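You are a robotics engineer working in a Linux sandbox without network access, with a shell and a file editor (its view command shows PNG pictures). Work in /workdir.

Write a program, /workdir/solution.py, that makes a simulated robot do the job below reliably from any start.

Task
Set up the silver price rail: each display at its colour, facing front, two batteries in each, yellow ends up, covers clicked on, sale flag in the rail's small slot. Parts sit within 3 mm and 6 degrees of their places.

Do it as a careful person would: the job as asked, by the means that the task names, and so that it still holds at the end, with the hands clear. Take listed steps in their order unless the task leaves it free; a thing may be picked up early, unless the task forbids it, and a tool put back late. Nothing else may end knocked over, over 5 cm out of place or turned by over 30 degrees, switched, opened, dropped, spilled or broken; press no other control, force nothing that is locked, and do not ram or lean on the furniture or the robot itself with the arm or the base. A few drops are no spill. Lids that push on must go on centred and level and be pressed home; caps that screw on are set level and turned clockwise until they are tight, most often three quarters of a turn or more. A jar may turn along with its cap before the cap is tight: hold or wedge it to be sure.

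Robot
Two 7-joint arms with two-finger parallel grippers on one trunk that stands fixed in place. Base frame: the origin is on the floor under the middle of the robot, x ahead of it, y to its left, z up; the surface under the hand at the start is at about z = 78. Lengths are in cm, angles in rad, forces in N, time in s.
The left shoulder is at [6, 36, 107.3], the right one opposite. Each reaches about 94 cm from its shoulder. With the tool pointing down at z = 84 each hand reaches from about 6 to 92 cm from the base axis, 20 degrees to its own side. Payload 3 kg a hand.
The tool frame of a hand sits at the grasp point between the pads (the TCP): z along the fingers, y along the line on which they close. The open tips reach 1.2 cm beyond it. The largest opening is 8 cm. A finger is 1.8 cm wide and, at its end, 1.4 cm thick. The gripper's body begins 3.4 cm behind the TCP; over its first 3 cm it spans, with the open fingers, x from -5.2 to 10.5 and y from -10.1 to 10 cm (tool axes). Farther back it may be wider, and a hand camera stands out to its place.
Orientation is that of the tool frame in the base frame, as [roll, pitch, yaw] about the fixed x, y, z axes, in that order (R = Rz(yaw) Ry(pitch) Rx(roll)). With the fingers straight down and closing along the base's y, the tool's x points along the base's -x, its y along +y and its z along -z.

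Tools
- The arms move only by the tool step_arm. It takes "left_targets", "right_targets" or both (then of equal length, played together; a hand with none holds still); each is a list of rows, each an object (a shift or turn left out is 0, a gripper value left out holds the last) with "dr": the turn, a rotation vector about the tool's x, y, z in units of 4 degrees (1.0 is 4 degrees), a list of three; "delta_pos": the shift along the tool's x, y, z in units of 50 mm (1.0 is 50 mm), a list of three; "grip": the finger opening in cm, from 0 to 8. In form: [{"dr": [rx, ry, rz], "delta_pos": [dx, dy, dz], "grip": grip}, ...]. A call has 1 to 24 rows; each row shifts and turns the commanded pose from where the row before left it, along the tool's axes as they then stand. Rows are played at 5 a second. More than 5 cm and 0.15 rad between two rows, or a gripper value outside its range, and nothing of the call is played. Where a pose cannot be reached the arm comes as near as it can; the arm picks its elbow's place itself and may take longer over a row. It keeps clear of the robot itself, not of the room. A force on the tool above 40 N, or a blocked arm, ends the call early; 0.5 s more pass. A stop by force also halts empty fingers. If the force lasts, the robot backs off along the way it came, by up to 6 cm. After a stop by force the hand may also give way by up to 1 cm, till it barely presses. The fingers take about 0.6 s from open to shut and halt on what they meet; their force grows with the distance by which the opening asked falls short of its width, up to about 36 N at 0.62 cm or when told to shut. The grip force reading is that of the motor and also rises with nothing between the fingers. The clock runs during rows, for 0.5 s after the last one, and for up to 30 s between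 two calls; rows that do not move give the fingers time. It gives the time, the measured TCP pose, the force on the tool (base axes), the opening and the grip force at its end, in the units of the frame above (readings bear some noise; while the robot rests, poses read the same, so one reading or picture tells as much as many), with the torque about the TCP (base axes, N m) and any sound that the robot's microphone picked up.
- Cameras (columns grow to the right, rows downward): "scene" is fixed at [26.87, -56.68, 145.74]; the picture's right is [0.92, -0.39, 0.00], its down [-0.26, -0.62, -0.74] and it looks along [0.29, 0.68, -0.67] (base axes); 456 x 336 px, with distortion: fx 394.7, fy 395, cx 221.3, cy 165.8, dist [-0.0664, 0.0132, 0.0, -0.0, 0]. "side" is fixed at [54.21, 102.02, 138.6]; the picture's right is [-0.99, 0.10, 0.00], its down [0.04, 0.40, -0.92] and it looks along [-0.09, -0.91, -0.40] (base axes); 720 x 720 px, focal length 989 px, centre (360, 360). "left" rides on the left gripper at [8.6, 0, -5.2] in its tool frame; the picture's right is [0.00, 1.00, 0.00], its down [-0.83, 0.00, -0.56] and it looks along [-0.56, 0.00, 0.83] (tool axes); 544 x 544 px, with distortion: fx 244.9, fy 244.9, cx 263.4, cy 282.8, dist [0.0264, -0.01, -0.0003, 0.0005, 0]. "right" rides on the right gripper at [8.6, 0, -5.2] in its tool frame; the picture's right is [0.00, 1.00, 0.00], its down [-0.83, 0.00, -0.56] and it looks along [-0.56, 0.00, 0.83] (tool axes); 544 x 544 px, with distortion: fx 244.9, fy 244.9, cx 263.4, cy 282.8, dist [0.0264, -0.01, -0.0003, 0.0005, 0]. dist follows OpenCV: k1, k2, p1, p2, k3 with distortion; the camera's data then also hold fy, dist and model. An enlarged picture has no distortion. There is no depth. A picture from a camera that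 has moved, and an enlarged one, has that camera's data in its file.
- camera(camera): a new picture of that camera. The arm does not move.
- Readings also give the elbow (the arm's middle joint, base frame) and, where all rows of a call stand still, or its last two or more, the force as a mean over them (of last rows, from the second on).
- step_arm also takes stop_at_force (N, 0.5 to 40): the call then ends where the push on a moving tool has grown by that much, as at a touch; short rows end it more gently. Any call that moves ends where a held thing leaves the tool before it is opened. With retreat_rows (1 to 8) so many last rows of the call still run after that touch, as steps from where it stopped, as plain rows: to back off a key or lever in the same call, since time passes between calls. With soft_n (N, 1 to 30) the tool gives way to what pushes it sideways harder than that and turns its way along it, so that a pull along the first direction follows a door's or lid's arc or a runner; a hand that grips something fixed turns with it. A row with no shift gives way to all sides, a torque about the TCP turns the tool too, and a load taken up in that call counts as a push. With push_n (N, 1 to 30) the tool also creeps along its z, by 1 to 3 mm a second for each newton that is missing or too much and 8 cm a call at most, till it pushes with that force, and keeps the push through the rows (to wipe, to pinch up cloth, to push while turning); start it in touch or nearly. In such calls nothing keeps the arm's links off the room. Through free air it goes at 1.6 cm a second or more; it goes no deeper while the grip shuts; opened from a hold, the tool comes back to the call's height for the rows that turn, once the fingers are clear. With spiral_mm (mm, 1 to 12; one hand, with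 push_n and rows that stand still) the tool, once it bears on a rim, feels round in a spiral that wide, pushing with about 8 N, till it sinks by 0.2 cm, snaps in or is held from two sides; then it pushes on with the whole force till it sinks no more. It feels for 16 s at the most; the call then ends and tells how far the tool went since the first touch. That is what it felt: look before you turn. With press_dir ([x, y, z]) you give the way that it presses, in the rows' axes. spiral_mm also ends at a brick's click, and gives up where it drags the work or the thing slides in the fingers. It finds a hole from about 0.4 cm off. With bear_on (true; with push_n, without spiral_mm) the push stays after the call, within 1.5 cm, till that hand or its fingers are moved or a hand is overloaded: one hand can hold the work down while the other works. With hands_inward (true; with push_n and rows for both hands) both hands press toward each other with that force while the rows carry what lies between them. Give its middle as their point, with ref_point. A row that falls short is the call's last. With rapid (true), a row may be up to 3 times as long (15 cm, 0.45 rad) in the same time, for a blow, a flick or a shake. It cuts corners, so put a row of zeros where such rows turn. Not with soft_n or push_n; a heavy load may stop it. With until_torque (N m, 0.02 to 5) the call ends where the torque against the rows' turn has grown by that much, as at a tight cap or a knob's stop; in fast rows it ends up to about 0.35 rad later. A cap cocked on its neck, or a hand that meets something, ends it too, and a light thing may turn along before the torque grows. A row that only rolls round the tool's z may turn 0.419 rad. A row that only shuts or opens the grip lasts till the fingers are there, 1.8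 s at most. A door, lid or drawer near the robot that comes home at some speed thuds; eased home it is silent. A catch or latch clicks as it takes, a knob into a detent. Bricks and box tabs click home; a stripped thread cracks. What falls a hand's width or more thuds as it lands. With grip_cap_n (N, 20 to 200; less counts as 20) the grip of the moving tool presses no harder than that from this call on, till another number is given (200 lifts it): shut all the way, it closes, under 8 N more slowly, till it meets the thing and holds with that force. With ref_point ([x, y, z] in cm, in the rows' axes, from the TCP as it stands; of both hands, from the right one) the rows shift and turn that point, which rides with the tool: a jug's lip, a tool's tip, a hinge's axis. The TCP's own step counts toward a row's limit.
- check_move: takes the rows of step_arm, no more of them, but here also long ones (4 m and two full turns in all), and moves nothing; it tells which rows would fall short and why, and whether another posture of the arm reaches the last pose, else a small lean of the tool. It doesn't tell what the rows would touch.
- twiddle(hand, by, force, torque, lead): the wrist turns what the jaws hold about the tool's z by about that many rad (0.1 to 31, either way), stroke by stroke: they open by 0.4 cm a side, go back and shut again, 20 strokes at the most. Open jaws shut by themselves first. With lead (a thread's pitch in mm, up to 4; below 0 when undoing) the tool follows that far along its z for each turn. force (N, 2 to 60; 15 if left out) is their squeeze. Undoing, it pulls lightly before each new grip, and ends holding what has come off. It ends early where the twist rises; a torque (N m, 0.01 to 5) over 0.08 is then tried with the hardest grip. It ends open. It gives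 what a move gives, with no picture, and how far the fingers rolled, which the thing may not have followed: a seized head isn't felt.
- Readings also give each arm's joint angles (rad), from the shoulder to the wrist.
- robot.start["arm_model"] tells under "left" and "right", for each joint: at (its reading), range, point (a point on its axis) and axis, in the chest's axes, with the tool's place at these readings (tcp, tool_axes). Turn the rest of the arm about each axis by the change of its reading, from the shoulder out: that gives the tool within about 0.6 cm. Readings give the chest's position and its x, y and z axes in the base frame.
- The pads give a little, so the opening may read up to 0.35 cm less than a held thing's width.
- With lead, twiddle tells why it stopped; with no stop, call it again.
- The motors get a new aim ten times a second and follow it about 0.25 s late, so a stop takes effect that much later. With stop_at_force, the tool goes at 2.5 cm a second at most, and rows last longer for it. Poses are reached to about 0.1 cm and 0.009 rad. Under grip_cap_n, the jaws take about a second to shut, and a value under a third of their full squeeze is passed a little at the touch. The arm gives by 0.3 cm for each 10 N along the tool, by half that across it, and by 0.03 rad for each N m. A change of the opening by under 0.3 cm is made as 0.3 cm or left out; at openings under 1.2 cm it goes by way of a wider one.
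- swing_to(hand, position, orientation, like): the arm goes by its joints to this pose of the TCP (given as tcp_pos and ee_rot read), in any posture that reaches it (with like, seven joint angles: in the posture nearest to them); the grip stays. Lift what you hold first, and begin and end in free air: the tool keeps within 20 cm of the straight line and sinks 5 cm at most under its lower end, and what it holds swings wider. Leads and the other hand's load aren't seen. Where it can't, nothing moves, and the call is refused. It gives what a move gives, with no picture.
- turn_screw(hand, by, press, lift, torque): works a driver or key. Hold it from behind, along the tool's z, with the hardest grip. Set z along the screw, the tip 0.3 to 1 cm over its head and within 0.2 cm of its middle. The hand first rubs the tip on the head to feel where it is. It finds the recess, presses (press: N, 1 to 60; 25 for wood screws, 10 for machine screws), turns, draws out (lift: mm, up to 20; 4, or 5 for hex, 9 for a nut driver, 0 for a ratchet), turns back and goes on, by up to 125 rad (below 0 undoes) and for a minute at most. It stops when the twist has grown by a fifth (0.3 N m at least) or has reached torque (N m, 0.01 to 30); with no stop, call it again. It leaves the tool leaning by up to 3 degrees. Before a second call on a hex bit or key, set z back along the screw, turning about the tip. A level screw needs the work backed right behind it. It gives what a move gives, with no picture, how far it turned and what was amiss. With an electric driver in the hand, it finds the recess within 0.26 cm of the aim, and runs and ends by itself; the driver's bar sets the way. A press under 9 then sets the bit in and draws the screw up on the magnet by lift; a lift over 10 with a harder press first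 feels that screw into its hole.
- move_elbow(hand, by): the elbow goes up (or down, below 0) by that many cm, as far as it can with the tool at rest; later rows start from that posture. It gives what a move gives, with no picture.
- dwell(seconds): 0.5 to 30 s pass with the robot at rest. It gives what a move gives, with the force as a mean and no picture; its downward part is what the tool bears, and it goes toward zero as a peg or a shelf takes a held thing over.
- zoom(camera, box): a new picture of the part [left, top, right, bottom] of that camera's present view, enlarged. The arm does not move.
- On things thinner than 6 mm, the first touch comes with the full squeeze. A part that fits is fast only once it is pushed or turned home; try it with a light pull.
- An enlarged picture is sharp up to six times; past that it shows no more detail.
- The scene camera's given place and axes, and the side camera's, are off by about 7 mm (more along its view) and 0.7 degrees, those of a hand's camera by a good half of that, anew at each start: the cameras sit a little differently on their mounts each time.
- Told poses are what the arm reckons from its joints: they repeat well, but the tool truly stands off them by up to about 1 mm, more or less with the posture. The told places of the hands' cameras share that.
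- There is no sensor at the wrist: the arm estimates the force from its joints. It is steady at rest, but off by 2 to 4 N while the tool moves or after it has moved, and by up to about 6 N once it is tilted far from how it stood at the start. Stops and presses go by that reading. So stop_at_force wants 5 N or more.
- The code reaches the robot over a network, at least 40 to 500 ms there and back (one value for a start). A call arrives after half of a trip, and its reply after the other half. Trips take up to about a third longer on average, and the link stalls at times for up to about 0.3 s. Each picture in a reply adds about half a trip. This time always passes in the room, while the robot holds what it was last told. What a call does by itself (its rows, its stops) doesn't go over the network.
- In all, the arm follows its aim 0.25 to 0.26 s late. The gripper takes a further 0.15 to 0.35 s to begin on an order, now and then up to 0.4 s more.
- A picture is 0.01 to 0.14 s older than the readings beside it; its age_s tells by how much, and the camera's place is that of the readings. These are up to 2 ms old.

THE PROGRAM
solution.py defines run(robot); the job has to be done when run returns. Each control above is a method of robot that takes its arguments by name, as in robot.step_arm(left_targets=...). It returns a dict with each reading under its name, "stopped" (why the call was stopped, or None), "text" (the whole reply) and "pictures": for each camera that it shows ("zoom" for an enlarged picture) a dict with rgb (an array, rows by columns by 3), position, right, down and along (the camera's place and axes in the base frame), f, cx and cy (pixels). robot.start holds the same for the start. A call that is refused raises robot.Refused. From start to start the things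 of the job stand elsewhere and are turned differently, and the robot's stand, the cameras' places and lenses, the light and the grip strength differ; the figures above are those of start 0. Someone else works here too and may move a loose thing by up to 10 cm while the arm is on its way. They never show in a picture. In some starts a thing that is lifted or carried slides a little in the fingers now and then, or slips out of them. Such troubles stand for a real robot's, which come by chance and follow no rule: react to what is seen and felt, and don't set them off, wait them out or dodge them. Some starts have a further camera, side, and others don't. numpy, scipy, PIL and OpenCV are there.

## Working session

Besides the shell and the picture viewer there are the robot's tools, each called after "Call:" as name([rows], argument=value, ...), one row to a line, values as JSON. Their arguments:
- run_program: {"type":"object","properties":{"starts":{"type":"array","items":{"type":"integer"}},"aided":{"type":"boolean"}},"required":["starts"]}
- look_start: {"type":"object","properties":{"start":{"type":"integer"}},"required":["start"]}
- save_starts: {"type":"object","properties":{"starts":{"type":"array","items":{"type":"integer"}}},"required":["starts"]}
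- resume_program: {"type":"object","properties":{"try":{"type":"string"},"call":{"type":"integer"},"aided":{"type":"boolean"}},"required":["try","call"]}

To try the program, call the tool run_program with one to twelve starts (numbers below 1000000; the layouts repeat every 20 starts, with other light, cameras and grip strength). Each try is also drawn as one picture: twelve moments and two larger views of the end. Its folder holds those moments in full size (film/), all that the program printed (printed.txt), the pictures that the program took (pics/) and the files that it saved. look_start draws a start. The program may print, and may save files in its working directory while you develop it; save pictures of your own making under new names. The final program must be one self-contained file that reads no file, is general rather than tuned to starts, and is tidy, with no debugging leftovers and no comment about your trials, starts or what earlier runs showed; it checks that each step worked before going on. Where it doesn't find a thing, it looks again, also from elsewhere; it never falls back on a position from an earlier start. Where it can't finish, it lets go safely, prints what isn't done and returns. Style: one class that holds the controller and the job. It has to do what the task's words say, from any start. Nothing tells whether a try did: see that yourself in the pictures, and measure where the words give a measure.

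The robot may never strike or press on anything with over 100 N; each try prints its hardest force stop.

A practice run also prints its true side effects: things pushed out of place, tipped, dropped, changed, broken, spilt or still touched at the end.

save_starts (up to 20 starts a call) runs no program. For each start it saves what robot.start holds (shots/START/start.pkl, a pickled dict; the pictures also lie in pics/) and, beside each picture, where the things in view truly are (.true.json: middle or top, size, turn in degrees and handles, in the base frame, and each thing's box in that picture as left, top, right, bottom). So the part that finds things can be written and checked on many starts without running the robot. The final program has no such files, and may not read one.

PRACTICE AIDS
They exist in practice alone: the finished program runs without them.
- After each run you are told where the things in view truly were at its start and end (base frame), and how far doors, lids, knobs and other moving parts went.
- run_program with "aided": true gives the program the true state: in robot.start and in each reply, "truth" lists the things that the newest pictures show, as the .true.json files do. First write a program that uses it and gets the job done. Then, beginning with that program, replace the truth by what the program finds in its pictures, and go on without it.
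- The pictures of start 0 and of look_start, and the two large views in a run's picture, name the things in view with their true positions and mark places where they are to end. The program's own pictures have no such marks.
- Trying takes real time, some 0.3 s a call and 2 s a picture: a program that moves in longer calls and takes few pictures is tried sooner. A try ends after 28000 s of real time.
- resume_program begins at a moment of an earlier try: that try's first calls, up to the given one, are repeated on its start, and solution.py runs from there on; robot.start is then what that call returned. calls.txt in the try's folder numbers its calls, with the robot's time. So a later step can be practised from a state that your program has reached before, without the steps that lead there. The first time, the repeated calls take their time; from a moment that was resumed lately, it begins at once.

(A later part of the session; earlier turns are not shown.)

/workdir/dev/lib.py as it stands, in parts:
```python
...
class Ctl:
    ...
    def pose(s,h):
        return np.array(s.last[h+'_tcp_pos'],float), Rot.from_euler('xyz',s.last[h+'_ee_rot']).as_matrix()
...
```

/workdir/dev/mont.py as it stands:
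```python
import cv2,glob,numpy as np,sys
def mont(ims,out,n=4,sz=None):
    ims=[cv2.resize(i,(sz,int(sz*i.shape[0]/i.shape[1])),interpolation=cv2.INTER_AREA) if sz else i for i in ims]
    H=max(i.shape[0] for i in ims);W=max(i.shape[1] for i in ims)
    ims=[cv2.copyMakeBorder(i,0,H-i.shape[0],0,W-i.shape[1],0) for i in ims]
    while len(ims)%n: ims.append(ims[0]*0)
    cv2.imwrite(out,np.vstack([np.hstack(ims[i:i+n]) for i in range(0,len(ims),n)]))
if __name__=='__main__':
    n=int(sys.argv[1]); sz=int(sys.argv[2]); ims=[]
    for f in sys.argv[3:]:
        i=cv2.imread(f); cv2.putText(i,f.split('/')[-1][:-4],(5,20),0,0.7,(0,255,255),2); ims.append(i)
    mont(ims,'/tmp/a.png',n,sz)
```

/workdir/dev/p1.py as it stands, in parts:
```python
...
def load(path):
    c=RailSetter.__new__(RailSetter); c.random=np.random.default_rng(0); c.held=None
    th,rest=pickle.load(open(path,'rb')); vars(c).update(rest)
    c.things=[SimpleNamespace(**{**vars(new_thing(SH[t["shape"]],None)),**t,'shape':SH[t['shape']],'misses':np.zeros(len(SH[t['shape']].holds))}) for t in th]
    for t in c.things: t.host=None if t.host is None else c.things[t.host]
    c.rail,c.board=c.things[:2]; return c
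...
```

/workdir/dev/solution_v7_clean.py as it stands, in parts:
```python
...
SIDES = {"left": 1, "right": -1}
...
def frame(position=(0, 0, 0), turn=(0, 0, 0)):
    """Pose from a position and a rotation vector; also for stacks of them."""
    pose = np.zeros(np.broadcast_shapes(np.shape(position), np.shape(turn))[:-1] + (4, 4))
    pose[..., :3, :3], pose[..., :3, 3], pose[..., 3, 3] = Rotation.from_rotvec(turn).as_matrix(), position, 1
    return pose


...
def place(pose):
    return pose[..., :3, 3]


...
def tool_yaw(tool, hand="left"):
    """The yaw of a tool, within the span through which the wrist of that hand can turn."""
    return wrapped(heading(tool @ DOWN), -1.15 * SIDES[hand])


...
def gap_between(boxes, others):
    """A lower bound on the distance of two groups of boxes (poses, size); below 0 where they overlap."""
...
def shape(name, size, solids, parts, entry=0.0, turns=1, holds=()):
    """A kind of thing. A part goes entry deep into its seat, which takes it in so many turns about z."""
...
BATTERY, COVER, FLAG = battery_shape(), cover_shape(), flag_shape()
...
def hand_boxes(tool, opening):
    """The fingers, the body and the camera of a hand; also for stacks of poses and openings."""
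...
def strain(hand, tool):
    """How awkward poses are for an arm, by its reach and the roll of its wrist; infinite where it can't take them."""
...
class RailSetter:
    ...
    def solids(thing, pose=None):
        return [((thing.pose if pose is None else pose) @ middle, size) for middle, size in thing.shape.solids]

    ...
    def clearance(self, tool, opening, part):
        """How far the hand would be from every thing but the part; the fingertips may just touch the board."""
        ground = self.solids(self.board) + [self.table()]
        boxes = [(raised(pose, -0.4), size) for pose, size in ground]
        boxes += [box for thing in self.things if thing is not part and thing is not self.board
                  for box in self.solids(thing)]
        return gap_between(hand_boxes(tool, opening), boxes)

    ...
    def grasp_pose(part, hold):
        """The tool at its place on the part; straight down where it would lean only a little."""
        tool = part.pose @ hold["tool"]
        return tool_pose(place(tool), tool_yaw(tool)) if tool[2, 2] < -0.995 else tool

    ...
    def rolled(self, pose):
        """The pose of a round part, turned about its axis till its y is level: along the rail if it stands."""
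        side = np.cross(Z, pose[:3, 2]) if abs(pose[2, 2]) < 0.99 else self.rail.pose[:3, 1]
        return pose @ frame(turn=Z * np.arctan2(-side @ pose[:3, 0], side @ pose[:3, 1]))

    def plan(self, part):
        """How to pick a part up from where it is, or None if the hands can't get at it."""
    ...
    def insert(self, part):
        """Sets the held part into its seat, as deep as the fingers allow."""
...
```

View /workdir/runs/060_start304/film.png

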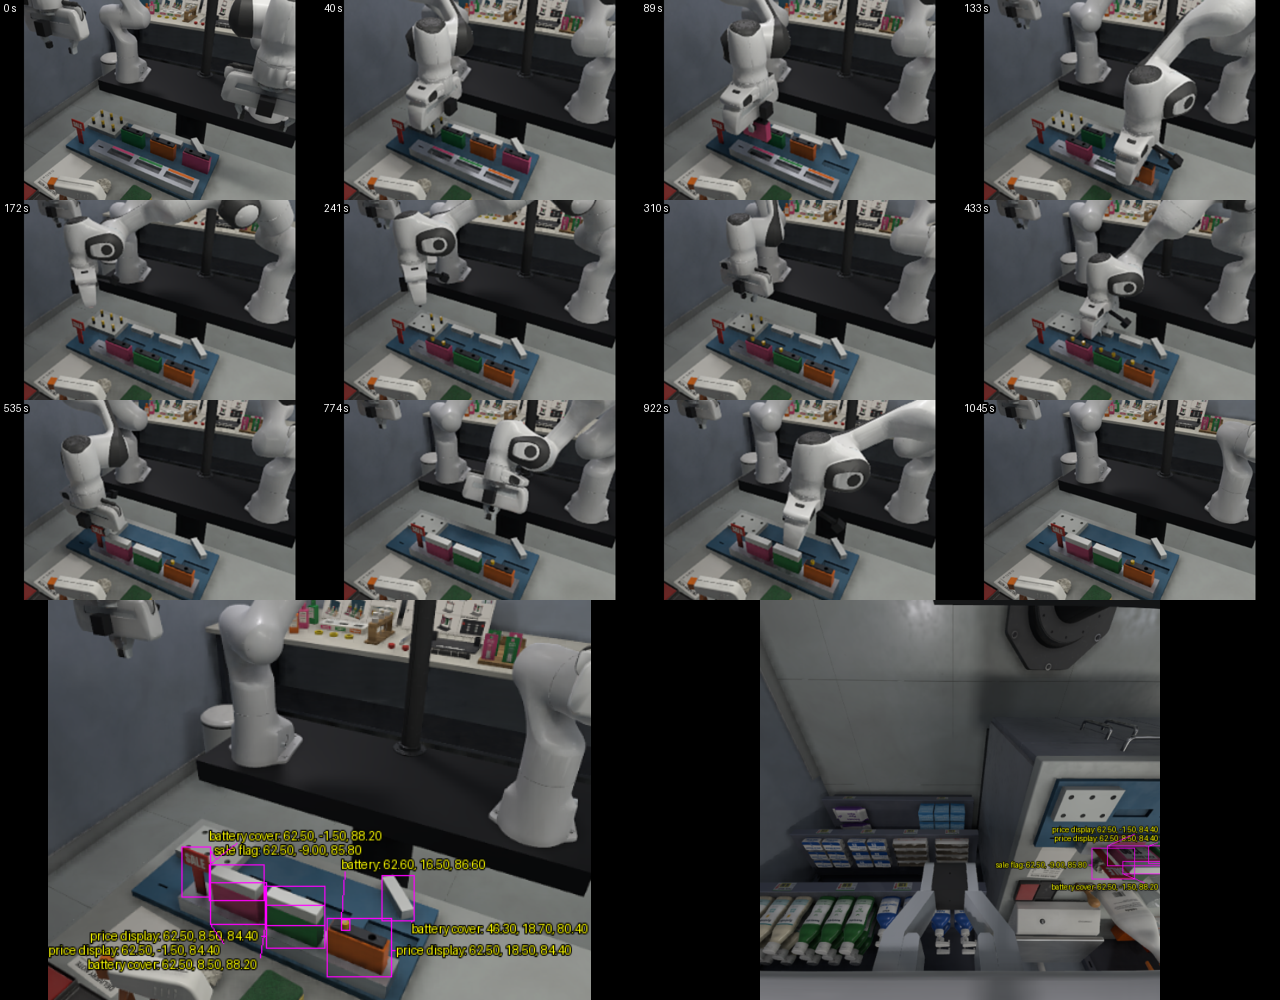

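```bash
cd /workdir; awk '{print $1,$2,$4,$5,$6,$7,$8}' runs/060_start304/calls.txt | sed -n '215,502p' | awk '{printf "%s:%s:%s ", $1,$2,substr($3,1,4)} END {print ""}'; cat dev/rep.py; cat dev/wrap.py; cat dev/p1.py
```

```text
215:379.5:step 216:379.6:zoom 217:382.4:step 218:383.6:step 219:388.4:step 220:392.5:step 221:393.4:step 222:394.9:step 223:395.1:came 224:397.7:step 225:397.9:came 226:404.8:step 227:404.9:zoom 228:407.6:step 229:407.7:zoom 230:410.9:step 231:411.0:zoom 232:414.1:step 233:414.2:zoom 234:427.6:step 235:427.7:zoom 236:429.2:step 237:429.3:zoom 238:431.7:step 239:433.4:step 240:438.4:step 241:440.7:step 242:440.8:zoom 243:442.5:step 244:443.4:step 245:445.0:step 246:445.1:zoom 247:447.4:step 248:447.5:zoom 249:450.9:step 250:451.0:zoom 251:452.5:step 252:453.5:step 253:454.6:step 254:455.6:step 255:456.4:step 256:457.4:step 257:458.2:step 258:458.4:zoom 259:466.1:step 260:466.2:zoom 261:467.7:step 262:467.8:zoom 263:470.3:step 264:472.1:step 265:477.2:step 266:479.4:step 267:479.5:zoom 268:481.2:step 269:482.2:step 270:483.8:step 271:483.9:zoom 272:486.2:step 273:486.3:zoom 274:489.1:step 275:489.2:zoom 276:490.7:step 277:491.6:step 278:492.6:step 279:493.6:step 280:493.7:zoom 281:500.7:step 282:504.4:step 283:507.2:step 284:507.3:zoom 285:508.4:step 286:508.5:zoom 287:511.1:step 288:513.0:step 289:518.5:step 290:520.1:step 291:520.2:zoom 292:521.9:step 293:524.9:step 294:526.5:step 295:526.7:zoom 296:528.9:step 297:529.0:zoom 298:530.4:step 299:530.5:zoom 300:532.0:step 301:532.1:zoom 302:535.1:step 303:535.2:zoom 304:537.1:step 305:537.9:step 306:538.0:zoom 307:545.0:step 308:548.1:step 309:551.0:step 310:556.4:step 311:558.8:step 312:559.6:step 313:560.7:step 314:561.5:step 315:562.5:step 316:563.9:step 317:565.7:step 318:565.9:came 319:567.9:step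 320:572.7:swin 321:574.5:step 322:574.6:came 323:580.9:step 324:581.0:zoom 325:583.7:step 326:583.9:zoom 327:587.0:step 328:587.1:zoom 329:590.2:step 330:590.4:zoom 331:602.6:step 332:608.0:step 333:613.5:step 334:614.7:step 335:619.9:step 336:622.5:step 337:623.6:step 338:624.6:step 339:625.6:step 340:626.6:step 341:628.0:step 342:629.3:step 343:634.7:step 344:635.9:step 345:639.0:step 346:639.1:came 347:641.2:step 348:641.3:came 349:647.7:step 350:647.8:zoom 351:650.5:step 352:650.6:zoom 353:653.8:step 354:653.9:zoom 355:657.0:step 356:657.1:zoom 357:673.8:step 358:679.2:step 359:680.0:step 360:682.7:step 361:683.5:step 362:684.3:step 363:685.1:step 364:685.9:step 365:687.5:step 366:689.5:step 367:689.6:came 368:691.8:step 369:691.9:came 370:698.5:step 371:698.6:zoom 372:701.4:step 373:701.5:zoom 374:704.7:step 375:704.8:zoom 376:708.0:step 377:708.1:zoom 378:724.3:step 379:729.7:step 380:730.5:step 381:733.2:step 382:734.0:step 383:734.8:step 384:735.8:step 385:736.6:step 386:738.0:step 387:740.1:step 388:740.3:came 389:742.2:step 390:742.3:came 391:748.4:step 392:748.5:zoom 393:751.3:step 394:751.4:zoom 395:754.5:step 396:754.6:zoom 397:757.8:step 398:757.9:zoom 399:774.1:step 400:779.5:step 401:780.4:step 402:783.0:step 403:783.8:step 404:784.6:step 405:785.4:step 406:786.3:step 407:787.7:step 408:789.9:step 409:790.0:came 410:792.0:step 411:792.1:came 412:798.3:step 413:798.5:zoom 414:801.2:step 415:801.3:zoom 416:804.4:step 417:804.5:zoom 418:807.7:step 419:807.8:zoom 420:824.0:step 421:829.4:step 422:830.2:step 423:832.9:step 424:833.7:step 425:834.5:step 426:835.3:step 427:836.1:step 428:837.6:step 429:839.7:step 430:839.9:came 431:841.9:step 432:842.0:came 433:848.4:step 434:848.5:zoom 435:851.3:step 436:851.4:zoom 437:854.5:step 438:854.6:zoom 439:857.8:step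 440:857.9:zoom 441:873.9:step 442:874.0:came 443:875.9:step 444:876.0:came 445:882.1:step 446:882.2:zoom 447:885.0:step 448:885.1:zoom 449:888.2:step 450:888.3:zoom 451:891.5:step 452:891.6:zoom 453:907.3:step 454:907.4:came 455:909.3:step 456:909.4:came 457:915.5:step 458:915.6:zoom 459:918.3:step 460:918.4:zoom 461:921.5:step 462:921.7:zoom 463:924.8:step 464:924.9:zoom 465:940.8:step 466:940.9:came 467:943.0:step 468:943.1:came 469:949.0:step 470:949.1:zoom 471:951.9:step 472:952.0:zoom 473:955.1:step 474:955.2:zoom 475:958.4:step 476:958.5:zoom 477:974.8:step 478:975.0:came 479:977.4:step 480:977.5:came 481:983.6:step 482:983.7:zoom 483:986.4:step 484:986.5:zoom 485:989.7:step 486:989.8:zoom 487:992.9:step 488:993.0:zoom 489:1009.2:step 490:1009.4:came 491:1011.5:step 492:1011.6:came 493:1017.9:step 494:1018.0:zoom 495:1020.8:step 496:1020.9:zoom 497:1024.0:step 498:1024.1:zoom 499:1027.3:step 500:1027.5:zoom 501:1038.9:step 502:1044.5:step 
"""offline replay of a run's measurements: R=Run('018_start0'); s,thing,views,rec=R.case(162)"""
import glob,os
from off import *
from PIL import Image
SH={x.name:x for x in (BOARD,RAIL,DISPLAY,BATTERY,COVER,FLAG)}
class Run:
    def __init__(s,name):
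        d='/workdir/runs/'+name; s.V,s.M,s.whites=pickle.load(open(d+'/log.pkl','rb'))[:3]
        f=sorted(glob.glob(d+'/pics/*.png'),key=lambda p:int(os.path.basename(p).split('_')[0]))
        f=[p for p in f if not os.path.basename(p).startswith('000')]
        s.files=[d+'/pics/000_left.png',d+'/pics/000_right.png']
        nstart=sum(v['call']==0 for v in s.V); s.files=s.files[:nstart]+f[len(f)-len(s.V)+nstart:]
        assert len(s.files)==len(s.V),(len(s.files),len(s.V))
        s.cache={}
    def ctl(s):
        c=RailSetter.__new__(RailSetter); c.random=np.random.default_rng(0); c.whites=dict(s.whites); c.lenses={}; c.held=None; c.hand=None
        c.mounts={h:[] for h in SIDES}; c.tools={}; c.things=[]; c.rail=c.board=None
        return c
    def view(s,n):
        if n not in s.cache:
            v=s.V[n]; c=s.ctl(); h=v['hand']
            c.reply={h+'_width':v['width'],OTHER[h]+'_width':v.get('other',(0,8))[1]}; c.tools[OTHER[h]]=v.get('other',(tool_pose((36,-46*SIDES[h],110)),8))[0]; c.reading=lambda hand:v['tool']
            w=c.make_view(h,dict(v['pic'],rgb=np.array(Image.open(s.files[n]).convert('RGB'))))
            w.n=n; w.tool=v['tool']; w.truth=v['truth']; w.call=v['call']
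            if len(s.cache)>14: s.cache.pop(next(iter(s.cache)))
            s.cache[n]=w
        return s.cache[n]
    def case(s,k):
        r=s.M[k]; c=s.ctl(); c.camera_errors=r['errors']; by={}
        def mk(sn):
            if sn[0] not in by:
                t=new_thing(SH[sn[1]],sn[2]); t.pose=sn[3]; by[sn[0]]=t
            return by[sn[0]]
        c.things=[mk(x) for x in r['things']]; th=mk(r['thing']); vs=[]
        for n in r['views']:
            w=s.view(n); v=s.V[n]; w.load=by.get(v['load']); w.load_boxes=v['load_boxes']; vs.append(w)
        if len(c.things)>1: c.rail,c.board=c.things[:2]
        return c,th,vs,r
def true_pose(th,truth):
    T=[t for t in truth if t['name']==NAMES[th.shape.name]]
    return min(T,key=lambda t:norm(place(th.pose)-t['centre'])) if T else None


import pickle, time, traceback, os
NAMES={'display':'price display','battery':'battery','cover':'battery cover','sale flag':'sale flag','rail':'price rail','parts board':'parts board'}
SH={x.name:x for x in (BOARD,RAIL,DISPLAY,BATTERY,COVER,FLAG)}
class Spy:
    def __init__(s,r): s.r=r; s.start=r.start; s.Refused=r.Refused; s.truth=r.start.get('truth',[]); s.n=0; s.t=0; s.ev=[]
    def __getattr__(s,name):
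        def f(**k):
            o=getattr(s.r,name)(**k); s.n+=1; s.truth=o.get('truth',s.truth); s.t=o.get('t',s.t)
            if name=='step_arm':
                h='left' if 'left_targets' in k else 'right'; st=o['stopped'] or ''
                far=[l[l.find('(row'):] for l in o['text'].split('\n') if 'reach' in l or 'short' in l]
                if far and 'stretched' not in far[0]: s.ev.append(f'LIMIT@{s.n} {far[0][:40]}')
                note('  step',s.n,h[0],len(k[h+'_targets']),o[h+'_tcp_pos'],'F',o[h+'_ft_force'],'w',o[h+'_width'],'q',np.array(o[h+'_joint angles']).round(1),st[20:70],o.get('heard',''),*far)
                if 'left the' in st: s.ev.append(f'SLIP@{s.n} z{o[h+"_tcp_pos"][2]}')
                elif st and 'changed by' not in st: s.ev.append(f'STOP@{s.n} {st[-50:]}')
                if o.get('heard') and o['heard']!='snap': s.ev.append(f'heard {o["heard"]}@{s.n}')
            elif name not in ('zoom','camera'): note('  call',s.n,name,np.array(o.get(k.get('hand','left')+'_joint angles',0)),o.get('stopped')); s.ev.append(f'{name}@{s.n}')
            return o
        return f
LOG=open('log.txt','w')
def note(*a): print(*a,file=LOG,flush=True)
np.set_printoptions(precision=2,suppress=True,linewidth=250)
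def show(p):
    return 'None' if not p else f"{p.hand[0]} passes {p.passes} at {place(p.hold['tool'])} way {p.hold['tool'][:3,2]} cl {p.hold['tool'][:3,1]} c {p.hold['cost']:.1f}"
class Dev(RailSetter):
    def __init__(s,r):
        super().__init__(r); s.V=[]; s.M=[]; s.ev=r.ev; s.tries=0
    def snap(s,t): return (id(t),t.shape.name,t.hue,t.pose.copy())
    def make_view(s,hand,picture):
        v=super().make_view(hand,picture); v.n=len(s.V); v.call=s.robot.n
        s.V.append(dict(call=s.robot.n,hand=hand,pic={k:x for k,x in picture.items() if k!='rgb'},screens=v.screens,load=id(v.load) if v.load else None,load_boxes=v.load_boxes,tool=s.tools[hand],truth=s.robot.truth,width=s.reply[hand+'_width'],other=(s.tools[OTHER[hand]],s.reply[OTHER[hand]+'_width'])))
        return v
    def err(s,th,pose):
        T=[t for t in s.robot.truth if t['name']==NAMES[th.shape.name]]
        if not T or pose is None: return None
        t=min(T,key=lambda t:norm(place(pose)-t['centre']))
        return np.r_[place(pose)-t['centre'],(np.degrees(heading(pose))-t['yaw'])%180-90 if th.shape is not BATTERY else 0,np.degrees(np.arccos(np.clip(pose[2,2],-1,1))),t['tilt']]
    def measure(s,thing,views,spread,axes=AXES,least=0.5):
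        rec=dict(thing=s.snap(thing),things=[s.snap(t) for t in s.things],views=[v.n for v in views],spread=spread,axes=axes,errors=dict(s.camera_errors),held=thing is s.held,call=s.robot.n,truth=s.robot.truth)
        p=super().measure(thing,views,spread,axes,-1); s.rating=s.scorer(thing,views,least>0)(p[None],blur=0.06)[0]; p=p if s.rating>least+0.01 else None; rec.update(pose=p,rating=s.rating); s.M.append(rec)
        note('   M%d'%(len(s.M)-1),thing.shape.name,'HELD' if thing is s.held else '',[v.call for v in views],'r %.2f'%s.rating,'FAIL' if p is None else f'moved {offset(thing.pose,p,axes)*np.repeat((1,57.3),3)} err {s.err(thing,p)}', place(inv(s.tool)@p) if thing is s.held and p is not None else '')
        if p is None and s.rail and s.tries is not None: s.ev.append(f'nofit {thing.shape.name[:3]} M{len(s.M)-1} {s.rating:.2f}')
        if p is not None and thing is s.held and norm(place(p)-place(thing.pose))>0.42: s.ev.append(f'slid {norm(place(p)-place(thing.pose)):.1f}')
        return p
    def calibrate(s,l,v):
        r=super().calibrate(l,v); note('CAL',r,[offset(np.eye(4),s.camera_errors[h])*np.repeat((1,100),3) for h in SIDES],[s.err(t,t.pose) for t in l]); return r
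    def line_up(s,*a):
        s.tries+=1; return super().line_up(*a)
    def push_home(s,p):
        s.ev.append(f'push@{s.robot.n}'); return super().push_home(p)
    def find_again(s,t):
        n=s.robot.n; k=s.tries; s.tries=None; r=super().find_again(t); s.tries=k; e=s.err(t,t.pose); s.ev.append(f'refind@{n} {r and place(inv(s.rail.pose)@t.pose).round(1)} up{t.pose[2,2]:.1f}'+(f' ERR{e}' if r and e is not None and (norm(e[:3])>0.5 or abs(e[4]-e[5])>8) else '')); return r
    def take_stock(s):
        try:
            r=super().take_stock()
            if s.ev: print('before:',*[e for e in s.ev if not e.startswith('nofit')],end='; ')
            s.ev.clear(); return r
        except BaseException: note(traceback.format_exc()); raise
    def dump(s):
        th=[dict(vars(t),shape=t.shape.name,host=next((i for i,o in enumerate(s.things) if o is t.host),None)) for t in s.things]
        pickle.dump((th,{k:getattr(s,k) for k in ('hand','mounts','camera_errors','whites','lenses')}),open(f'state_{s.robot.n}.pkl','wb'))
    def load(s,path):
        th,rest=pickle.load(open(path,'rb')); vars(s).update(rest)
        s.things=[SimpleNamespace(**{**vars(new_thing(SH[t['shape']],None)),**t,'shape':SH[t['shape']],'misses':np.zeros(len(SH[t['shape']].holds))}) for t in th]
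        for t in s.things: t.host=None if t.host is None else s.things[t.host]
        s.rail,s.board=s.things[:2]
        return [[t for t in s.things if t.shape is x] for x in (DISPLAY,BATTERY,COVER,FLAG)]
    def choose(s,part,c):
        p=super().choose(part,c)
        if s.held: note('NEXT',show(p))
        return p
    def hand_over(s,part):
        n=s.robot.n; r=super().hand_over(part); s.ev.append(f'pass@{n} {"ok" if r else "FAILED"}'); return r
    def shove(s,part,r):
        s.ev.append(f'shove@{s.robot.n} '+(f'c{r.cost:.1f} {apply(inv(s.rail.pose),place(r.path[0]))[:2].round(1)}>{apply(inv(s.rail.pose),place(r.path[-1]))[:2].round(1)} {r.hand[0]} z{r.path[0,2,2]:.2f}' if r.cost<np.inf else 'NOWAY')); return super().shove(part,r)
    def grasp(s,part,hold):
        r=super().grasp(part,hold)
        if not r: s.ev.append(f'nograsp@{s.robot.n}')
        return r
    def attempt(s,action,plan):
        part=plan.part; s.dump(); note('FIT',part.shape.name,place(part.pose),'call',s.robot.n,show(hasattr(plan,'hold') and plan)); s.tries=0
        try: super().attempt(action,plan); r=part.fitted
        except BaseException: note(traceback.format_exc()); print(*s.ev); s.ev.clear(); raise
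        note('FIT END',r,s.tries,s.ev)
        print(part.shape.name[0]+s.hand[0].upper()+str(s.tries)+('' if r else '-'),*[e for e in s.ev if e[:5] not in ('heard','swing')],end='; '); s.ev.clear(); return r
RESUME=None
def run(robot):
    s=Dev(Spy(robot)); t=time.time()
    try:
        if RESUME: s.take_stock=lambda: s.load(RESUME)
        s.work()
    finally:
        print(*s.ev,'real %.0f cpu %.0f pics %d'%(time.time()-t,time.process_time(),len(s.V)))
        pickle.dump((s.V,s.M,s.whites),open('log.pkl','wb'))
# offline planner test from a state dump
from off import *
SH={x.name:x for x in (BOARD,RAIL,DISPLAY,BATTERY,COVER,FLAG)}
def load(path):
    c=RailSetter.__new__(RailSetter); c.random=np.random.default_rng(0); c.held=None
    th,rest=pickle.load(open(path,'rb')); vars(c).update(rest)
    c.things=[SimpleNamespace(**{**vars(new_thing(SH[t["shape"]],None)),**t,'shape':SH[t['shape']],'misses':np.zeros(len(SH[t['shape']].holds))}) for t in th]
    for t in c.things: t.host=None if t.host is None else c.things[t.host]
    c.rail,c.board=c.things[:2]; return c
def show(p):
    return 'None' if not p else f"{p.hand[0]} passes {p.passes} at {place(p.hold['tool'])} way {p.hold['tool'][:3,2]} cl {p.hold['tool'][:3,1]} c {p.hold['cost']:.1f}"
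if __name__=='__main__':
    print({k:len(v.holds) for k,v in SH.items()})
    import glob
    for f in sorted(glob.glob('/workdir/runs/021_start7/state_*'))+sorted(glob.glob('/workdir/runs/021_start3/state_*'),key=lambda f:int(f.split('_')[-1][:-4]))[3::3]:
        c=load(f); print(f)
        kind=next(k for k in (DISPLAY,BATTERY,COVER,FLAG) if any(t.shape is k and not t.fitted for t in c.things))
        for t in c.things:
            if t.shape is kind and not t.fitted:
                t0=time.time(); p=c.plan(t); print('  ',t.shape.name,place(t.pose),show(p),'%.2f'%(time.time()-t0), p and '%.2f %.2f'%(tool_yaw(c.grasp_pose(t,p.hold)),tool_yaw(c.goal(t)@p.turn@p.hold['tool'])))
```

```bash
cd /workdir; ls runs/060_start304/pics | grep png | tail -95 | tr '\n' ' '; python3 - <<'E'
import cv2,glob,os,sys
sys.path.insert(0,'dev')
from mont import mont
f=sorted(glob.glob('runs/060_start304/pics/*.png'),key=lambda p:int(os.path.basename(p).split('_')[0]))
calls=[int(l.split()[0]) for l in open('runs/060_start304/calls.txt') if l.split()[3] in('zoom','camera')]
f=[p for p in f if not os.path.basename(p).startswith('000')]
print(len(f),len(calls))
m=dict(zip(calls,f))
ims=[]
for c in (223,227,229,318,324,326,346,350,352,367,373,496):
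    im=cv2.resize(cv2.imread(m[c]),(420,420)); cv2.putText(im,str(c),(5,25),0,0.8,(0,255,255),2); ims.append(im)
mont(ims,'/tmp/a.png',4)
E
```

```text
257_left.png 259_left.png 261_zoom.png 263_zoom.png 266_zoom.png 268_zoom.png 270_zoom.png 272_zoom.png 278_zoom.png 282_zoom.png 284_zoom.png 286_zoom.png 295_zoom.png 297_zoom.png 299_zoom.png 304_zoom.png 309_zoom.png 311_zoom.png 313_zoom.png 318_zoom.png 323_zoom.png 325_zoom.png 330_zoom.png 334_zoom.png 336_zoom.png 338_zoom.png 340_zoom.png 343_zoom.png 346_zoom.png 359_left.png 363_left.png 365_zoom.png 367_zoom.png 369_zoom.png 371_zoom.png 389_left.png 391_left.png 393_zoom.png 395_zoom.png 397_zoom.png 399_zoom.png 411_left.png 413_left.png 415_zoom.png 417_zoom.png 419_zoom.png 421_zoom.png 433_left.png 435_left.png 437_zoom.png 439_zoom.png 441_zoom.png 443_zoom.png 455_left.png 457_left.png 459_zoom.png 461_zoom.png 463_zoom.png 465_zoom.png 477_left.png 479_left.png 481_zoom.png 483_zoom.png 485_zoom.png 487_zoom.png 490_left.png 492_left.png 494_zoom.png 496_zoom.png 498_zoom.png 500_zoom.png 502_left.png 504_left.png 506_zoom.png 508_zoom.png 511_zoom.png 513_zoom.png 515_left.png 517_left.png 519_zoom.png 521_zoom.png 523_zoom.png 525_zoom.png 528_left.png 530_left.png 532_zoom.png 534_zoom.png 536_zoom.png 538_zoom.png 540_left.png 542_left.png 544_zoom.png 546_zoom.png 548_zoom.png 551_zoom.png 172 172
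```

View /tmp/a.png

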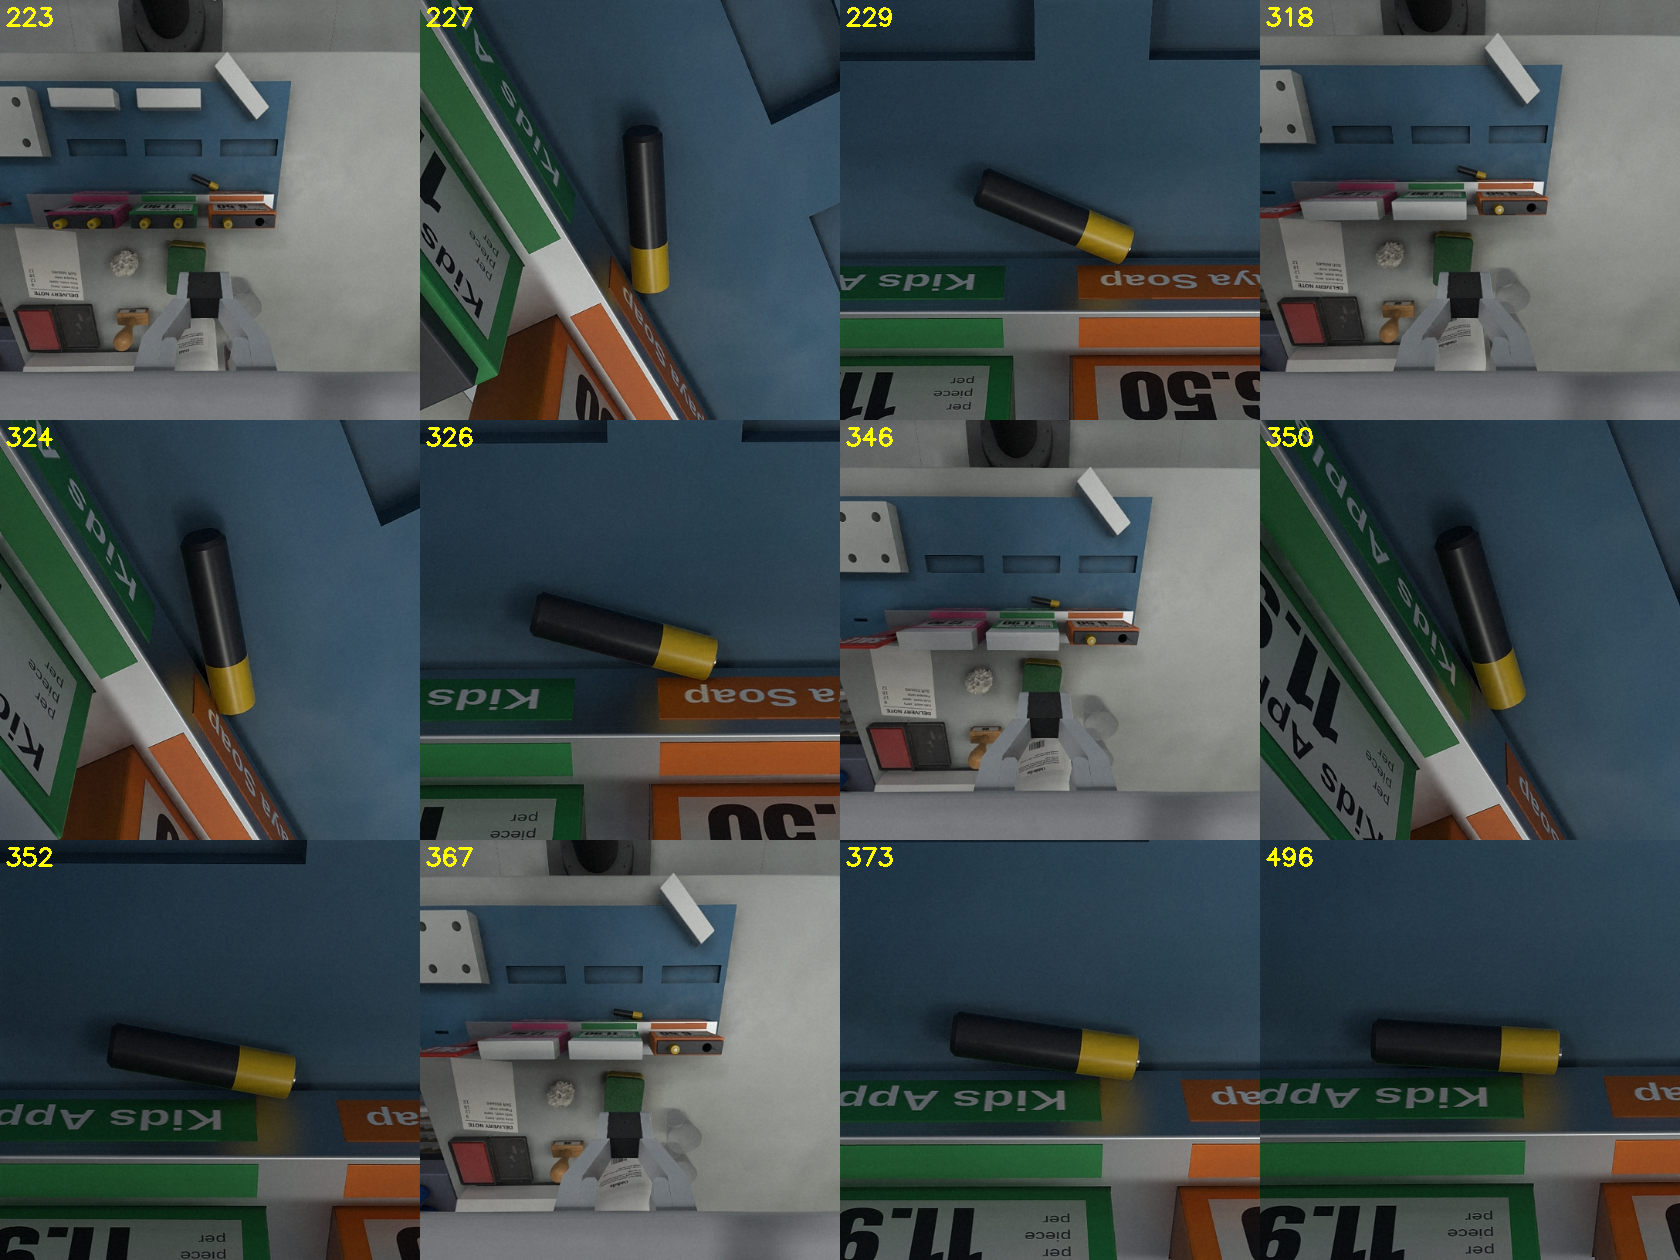

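```bash
cd /workdir; cat dev/stress.py dev/sx.py dev/off.py dev/ed.py; ls runs/059_start76/state_* | tr '\n' ' '
```

```text
# harness: lets parts fall at a random point of the lift or the carry
CHANCE={'display':0.45,'battery':0.35,'cover':0.45,'sale flag':0.5}
def pick(s,part,plan):
    if not hasattr(s,'dice'): s.dice=np.random.default_rng(int(abs(s.robot.start['pictures']['left']['rgb'].astype(float).sum())))
    s.left=None
    if not getattr(part,'seen',False) and s.dice.random()<CHANCE[part.shape.name]: s.left=s.dice.uniform(6,21)
    part.seen=True
    return RailSetter.pick(s,part,plan)
def play(s,rows,**o):
    if s.held and getattr(s,'left',None) is not None:
        way=np.cumsum([5*norm(r.get('delta_pos',0)) for r in rows])
        if way[-1]>s.left:
            k=int(np.argmax(way>s.left)); s.left=None; rows=[dict(r) for r in rows[:k+1]]; rows[max(0,k-2)]['grip']=s.held.width+0.5
            RailSetter.play(s,rows[:24]); RailSetter.play(s,[{'grip':0}]); s.ev.append(f'DROP@{s.robot.n} {place(inv(s.rail.pose)@s.tool).round(0)}'); return False
        s.left-=way[-1]
    return RailSetter.play(s,rows,**o)
def line_up(s,*a):
    s.left=None; s.tries+=1; return RailSetter.line_up(s,*a)
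base_attempt=Dev.attempt
def attempt(s,action,plan):
    part=plan.part
    try: base_attempt(s,action,plan)
    except RuntimeError as e:
        print('\nGAVE UP',part.shape.name,e); s.ev.clear()
        if part.shape is DISPLAY: raise
        part.fitted=True
        if part.tries<TRIES: s.things=[t for t in s.things if t is not part]
Dev.pick,Dev.play,Dev.attempt,Dev.line_up=pick,play,attempt,line_up

# harness: lets parts fall at a random point of the lift or the carry
CHANCE={'display':0.45,'battery':0.35,'cover':0.45,'sale flag':0.5}
def pick(s,part,plan):
    if not hasattr(s,'dice'): s.dice=np.random.default_rng(int(abs(s.robot.start['pictures']['left']['rgb'].astype(float).sum())))
    s.left=None
    if not getattr(part,'seen',False) and s.dice.random()<CHANCE[part.shape.name]: s.left=s.dice.uniform(6,21)
    part.seen=True
    return RailSetter.pick(s,part,plan)
def play(s,rows,**o):
    if s.held and getattr(s,'left',None) is not None:
        way=np.cumsum([5*norm(r.get('delta_pos',0)) for r in rows])
        if way[-1]>s.left:
            k=int(np.argmax(way>s.left)); s.left=None; rows=[dict(r) for r in rows[:k+1]]; rows[max(0,k-2)]['grip']=s.held.width+0.5
            RailSetter.play(s,rows[:24]); RailSetter.play(s,[{'grip':0}]); s.ev.append(f'DROP@{s.robot.n} {place(inv(s.rail.pose)@s.tool).round(0)}'); return False
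        s.left-=way[-1]
    return RailSetter.play(s,rows,**o)
def line_up(s,*a):
    s.left=None; s.tries+=1; return RailSetter.line_up(s,*a)
base_attempt=Dev.attempt
def attempt(s,action,plan):
    part=plan.part
    try: base_attempt(s,action,plan)
    except RuntimeError as e:
        print('\nGAVE UP',part.shape.name,e); s.ev.clear()
        if part.shape is DISPLAY: raise
        part.fitted=True
        if part.tries<TRIES: s.things=[t for t in s.things if t is not part]
Dev.pick,Dev.play,Dev.attempt,Dev.line_up=pick,play,attempt,line_up
def next_step(s,stages):
    first=int(s.robot.start['pictures']['right']['rgb'].astype(int).sum())%3==0
    return RailSetter.next_step(s,stages[-1:]+stages[:-1] if first else stages)
Dev.next_step=next_step
import sys,pickle,time,numpy as np,cv2
from types import SimpleNamespace
src=''.join(open('/workdir/dev/src/'+f).read() for f in ('a_head.py','b_ctl.py','c_vis.py','d_job.py') if __import__('os').path.exists('/workdir/dev/src/'+f))
open('/tmp/sol.py','w').write(src); sys.path.insert(0,'/tmp')
from sol import *
np.set_printoptions(precision=2,suppress=True,linewidth=200)
NAMES={'display':'price display','battery':'battery','cover':'battery cover','sale flag':'sale flag','rail':'price rail','parts board':'parts board'}
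def err(th,truth):
    T=[t for t in truth if t['name']==NAMES[th.shape.name]]
    if not T: return None
    t=min(T,key=lambda t:norm(place(th.pose)-t['centre']))
    return np.r_[place(th.pose)-t['centre'],(np.degrees(heading(th.pose))-t['yaw']-90+90)%180-90,np.degrees(np.arccos(min(1,th.pose[2,2])))]
def draw(s,view,things,k=1,window=0.05):
    im=np.clip(view.image*170,0,255).astype(np.uint8)[...,::-1]; im=cv2.resize(im,None,fx=k,fy=k,interpolation=cv2.INTER_CUBIC)
    for th in things:
        m=s.match(th,th.pose,view,window)
        if not m: continue
        px,_=s.project(s.camera(view),view.lens,apply(th.pose,m.points))
        for a,b in zip(px,m.pixels):
            cv2.circle(im,tuple(((b+.5)*k*16-8).astype(int).tolist()),12,(0,0,255),-1,cv2.LINE_AA,4)
            cv2.circle(im,tuple(((a+.5)*k*16-8).astype(int).tolist()),12,(0,255,0),-1,cv2.LINE_AA,4)
    return im
class F:
    """with F('src/x.py') as f: f.rep(a,b); f.between(a,b,new)"""
    def __init__(s,p): s.p='/workdir/dev/'+p
    def __enter__(s): s.s=open(s.p).read(); return s
    def __exit__(s,e,*a):
        if e is None: open(s.p,'w').write(s.s)
    def rep(s,a,b):
        assert a in s.s,a
        s.s=s.s.replace(a,b,1)
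    def between(s,a,b,new):
        i=s.s.index(a); j=s.s.index(b,i) if b else len(s.s); s.s=s.s[:i]+new+s.s[j:]
runs/059_start76/state_115.pkl runs/059_start76/state_135.pkl runs/059_start76/state_155.pkl runs/059_start76/state_177.pkl runs/059_start76/state_197.pkl runs/059_start76/state_217.pkl runs/059_start76/state_238.pkl runs/059_start76/state_24.pkl runs/059_start76/state_258.pkl runs/059_start76/state_284.pkl runs/059_start76/state_311.pkl runs/059_start76/state_359.pkl runs/059_start76/state_381.pkl runs/059_start76/state_409.pkl runs/059_start76/state_434.pkl runs/059_start76/state_460.pkl runs/059_start76/state_53.pkl runs/059_start76/state_75.pkl runs/059_start76/state_95.pkl 
```

```bash
cd /workdir/dev; cat > r1.py <<'E'
# coverage of holds for a battery lying in front of the rail
from p1 import *
c=load('/workdir/runs/059_start76/state_217.pkl')
print(place(c.rail.pose),[(t.shape.name[:3],t.fitted) for t in c.things[2:]])
part=[t for t in c.things if t.shape is BATTERY and not t.fitted][0]
top=place(c.board.pose)[2]-0.2
print(len(BATTERY.holds),top-place(c.rail.pose)[2])
def lay(gap,y,ang,side=-1):
    a=np.radians(ang); x=side*(2.44+gap+abs(2.22*np.sin(a))+0.52*abs(np.cos(a)))
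    z=top+0.52-place(c.rail.pose)[2]-(1.4 if side>0 and x>3.2 else 0)
    part.pose=c.rail.pose@frame((x,y,z),Z*a)@frame(turn=-X*np.pi/2)
if __name__=='__main__':
  for side,y in ((-1,5),(-1,-8),(1,5)):
    print('side',side,'y',y,'rows: gap to the rail; columns: angle 0..90')
    for gap in (0,0.3,0.6,1,1.5,2,3,4,5,6,7):
        row=''
        for ang in (0,5,10,15,20,25,30,40,50,60,70,80,90):
            lay(gap,y,ang,side); p=c.plan(part); row+=' '+(str(p.passes) if p else '.')
        print('%4.1f'%gap,row,flush=True)
E
time python3 r1.py
```

```text
[67.41 10.93 80.91] [('dis', np.True_), ('dis', np.True_), ('dis', np.True_), ('sal', np.True_), ('bat', np.True_), ('bat', False), ('bat', np.True_), ('bat', np.True_), ('bat', False), ('bat', np.True_), ('cov', False), ('cov', False), ('cov', False)]
176 -1.6628837959930252
side -1 y 5 rows: gap to the rail; columns: angle 0..90
 0.0  . . . . . . . . . . 2 2 2
 0.3  . . . . . . . . . 3 2 2 2
 0.6  . . . . . . . . . 3 2 2 2
 1.0  . . . . . . . . . 2 2 2 2
 1.5  3 3 3 3 3 . . . . 2 2 2 2
 2.0  3 3 3 3 3 3 . . 3 2 2 2 2
 3.0  2 2 2 2 3 3 3 . 2 2 2 2 2
 4.0  2 2 2 2 2 2 2 3 3 2 2 2 2
 5.0  2 2 2 2 2 2 2 3 2 2 2 2 2
 6.0  2 2 2 2 2 2 2 2 2 2 2 2 1
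 7.0  2 2 2 2 2 2 2 1 1 3 3 1 1
side -1 y -8 rows: gap to the rail; columns: angle 0..90
 0.0  3 . . . . . . . . . 2 2 2
 0.3  . . . . . . . . . . 2 2 2
 0.6  . . . 3 3 . . . . . 2 2 2
 1.0  3 . 3 3 . . . . . 2 2 2 2
 1.5  3 3 3 3 3 3 . . . 2 2 2 2
 2.0  3 3 3 3 3 3 3 . . 2 2 2 2
 3.0  3 3 3 3 3 3 3 . 2 2 2 2 2
 4.0  2 2 2 3 3 3 3 . 3 2 2 2 2
 5.0  2 2 2 2 3 3 3 . 2 2 2 2 2
 6.0  2 2 2 2 2 2 2 2 1 2 2 2 2
 7.0  2 2 2 2 2 2 2 . 1 1 3 1 1
side 1 y 5 rows: gap to the rail; columns: angle 0..90
 0.0  2 . . . . . . . . . . . .
 0.3  . . . . . . . . . . . . .
 0.6  . . . . . . . . . . . . .
 1.0  . . . . . . . . . . . . .
 1.5  . . 2 2 2 . . . . . . . .
 2.0  2 2 2 2 2 . . . . . . 2 2
 3.0  2 2 2 2 2 2 . . . . . 2 2
 4.0  2 2 2 2 2 2 2 . . . 2 2 2
 5.0  2 2 2 2 2 2 2 2 . . 2 2 2
 6.0  2 2 2 2 2 2 2 2 . . 2 2 2
 7.0  . . . . . . 2 2 2 2 2 2 2
real	8m2.659s
user	7m19.490s
sys	0m41.635s
```

```bash
cd /workdir/dev; cat > r2.py <<'E'
from r1 import *
H=BATTERY.holds
for gap,y,ang in ((0,5,0),(0.3,5,0),(0.6,5,0),(1,5,0),(1,5,10),(0,5,25)):
    lay(gap,y,ang); part.pose=c.rolled(part.pose)
    tools=np.array([c.grasp_pose(part,h) for h in H])
    cl=c.clearance(tools,H['width']+1,part); ok=tools[:,2,2]<-0.65
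    print('gap',gap,'ang',ang)
    for i in np.argsort(-np.where(ok,cl,-9))[:6]:
        b=hand_boxes(tools[i],H['width'][i]+1)
        worst=min((float(gap_between([bb],c.solids(t))),k,t.shape.name) for k,bb in enumerate(b) for t in c.things if t is not part and t is not c.board)
        print('  ',i,'cl %.2f'%cl[i],'w',H['width'][i],'way',tools[i][:3,2],'yaw %.2f'%tool_yaw(tools[i]),'strain',[round(float(strain(h,tools[i])),2) for h in SIDES],worst)
E
python3 r2.py
```

```text
[67.41 10.93 80.91] [('dis', np.True_), ('dis', np.True_), ('dis', np.True_), ('sal', np.True_), ('bat', np.True_), ('bat', False), ('bat', np.True_), ('bat', np.True_), ('bat', False), ('bat', np.True_), ('cov', False), ('cov', False), ('cov', False)]
176 -1.6628837959930252
gap 0 ang 0
   107 cl 0.13 w 4.44 way [ 0.3   0.   -0.96] yaw -3.14 strain [2.47, 2.14] (0.12719844089114263, 10, 'display')
   95 cl -0.34 w 4.44 way [ 0.3   0.   -0.96] yaw -3.14 strain [2.49, 2.26] (-0.3398362432487705, 2, 'rail')
   111 cl -0.61 w 4.44 way [ 0.48  0.   -0.88] yaw -3.14 strain [inf, 1.32] (-0.6106127998631372, 10, 'battery')
   99 cl -0.61 w 4.44 way [ 0.48  0.   -0.88] yaw -3.14 strain [inf, 1.43] (-0.6118383061909682, 10, 'battery')
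   63 cl -0.62 w 4.44 way [ 0.  0. -1.] yaw -3.14 strain [3.21, 3.96] (-0.6217373108812083, 8, 'battery')
   75 cl -0.62 w 4.44 way [ 0.  0. -1.] yaw -3.14 strain [3.2, 3.84] (-0.6217373108812083, 8, 'battery')
gap 0.3 ang 0
   95 cl -0.04 w 4.44 way [ 0.3   0.   -0.96] yaw -3.14 strain [2.48, 2.19] (-0.039836243248768, 0, 'rail')
   107 cl -0.08 w 4.44 way [ 0.3   0.   -0.96] yaw -3.14 strain [2.46, 2.07] (-0.0839713240511002, 10, 'battery')
   105 cl -0.47 w 4.44 way [ 0.48  0.   -0.88] yaw -3.14 strain [inf, 1.47] (-0.4699317400155394, 0, 'rail')
   111 cl -0.51 w 4.44 way [ 0.48  0.   -0.88] yaw -3.14 strain [inf, 1.26] (-0.5132588378973377, 10, 'battery')
   101 cl -0.54 w 4.44 way [ 0.3   0.   -0.96] yaw -3.14 strain [2.5, 2.3] (-0.5398362317684922, 2, 'rail')
   99 cl -0.61 w 4.44 way [ 0.48  0.   -0.88] yaw -3.14 strain [inf, 1.36] (-0.6111672895030171, 10, 'battery')
gap 0.6 ang 0
   95 cl 0.03 w 4.44 way [ 0.3   0.   -0.96] yaw -3.14 strain [2.47, 2.12] (0.033290299665919676, 10, 'display')
   101 cl -0.24 w 4.44 way [ 0.3   0.   -0.96] yaw -3.14 strain [2.49, 2.23] (-0.239836231768479, 0, 'rail')
   111 cl -0.37 w 4.44 way [ 0.48  0.   -0.88] yaw -3.14 strain [inf, 1.19] (-0.3694875973673515, 10, 'battery')
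   107 cl -0.37 w 4.44 way [ 0.3   0.   -0.96] yaw -3.14 strain [2.45, 2.01] (-0.37059126251741636, 10, 'battery')
   99 cl -0.61 w 4.44 way [ 0.48  0.   -0.88] yaw -3.14 strain [inf, 1.3] (-0.6092003666694463, 10, 'battery')
   105 cl -0.61 w 4.44 way [ 0.48  0.   -0.88] yaw -3.14 strain [inf, 1.4] (-0.6117217791428899, 10, 'battery')
gap 1 ang 0
   101 cl 0.13 w 4.44 way [ 0.3   0.   -0.96] yaw -3.14 strain [2.47, 2.14] (0.1271351351290595, 10, 'display')
   111 cl -0.18 w 4.44 way [ 0.48  0.   -0.88] yaw -3.14 strain [inf, 1.17] (-0.17779260999404833, 10, 'battery')
   108 cl -0.21 w 4.44 way [ 0.3   0.   -0.96] yaw 0.00 strain [0.17, 1.08] (-0.2145227692552769, 6, 'display')
   95 cl -0.28 w 4.44 way [ 0.3   0.   -0.96] yaw -3.14 strain [2.45, 2.03] (-0.27508293590968824, 10, 'battery')
   99 cl -0.42 w 4.44 way [ 0.48  0.   -0.88] yaw -3.14 strain [inf, 1.21] (-0.4175053792961503, 10, 'battery')
   105 cl -0.61 w 4.44 way [ 0.48  0.   -0.88] yaw -3.14 strain [inf, 1.32] (-0.6108270902256265, 10, 'battery')
gap 1 ang 10
   111 cl -0.07 w 4.44 way [ 0.47  0.08 -0.88] yaw -2.97 strain [1.17, 1.42] (-0.06658261759390705, 10, 'battery')
   108 cl -0.11 w 4.44 way [ 0.29  0.05 -0.96] yaw 0.18 strain [0.43, 0.57] (-0.11460300290890757, 6, 'display')
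   101 cl -0.26 w 4.44 way [ 0.29  0.05 -0.96] yaw -2.97 strain [1.77, 2.3] (-0.2568102911617709, 10, 'display')
   99 cl -0.31 w 4.44 way [ 0.47  0.08 -0.88] yaw -2.97 strain [1.18, 1.43] (-0.306295386896009, 10, 'battery')
   105 cl -0.55 w 4.44 way [ 0.47  0.08 -0.88] yaw -2.97 strain [1.19, 1.44] (-0.546008156198118, 10, 'battery')
   95 cl -0.57 w 4.44 way [ 0.29  0.05 -0.96] yaw -2.97 strain [1.76, 2.17] (-0.5692170553148346, 10, 'display')
gap 0 ang 25
   111 cl -0.70 w 4.44 way [ 0.43  0.2  -0.88] yaw -2.70 strain [0.92, 2.27] (-0.7040278142742284, 4, 'display')
   99 cl -1.16 w 4.44 way [ 0.43  0.2  -0.88] yaw -2.70 strain [0.92, 2.29] (-1.1555739772140274, 4, 'display')
   107 cl -1.57 w 4.44 way [ 0.27  0.13 -0.96] yaw -2.70 strain [1.18, 2.99] (-1.5691358648875013, 4, 'display')
   108 cl -1.57 w 4.44 way [ 0.27  0.13 -0.96] yaw 0.44 strain [1.01, 0.28] (-1.5691358648875013, 4, 'display')
   105 cl -1.61 w 4.44 way [ 0.43  0.2  -0.88] yaw -2.70 strain [0.93, 2.31] (-1.6071201401538282, 4, 'display')
   73 cl -1.83 w 4.44 way [ 0.  0. -1.] yaw -2.70 strain [1.73, 5.13] (-1.834203152635686, 4, 'display')
```

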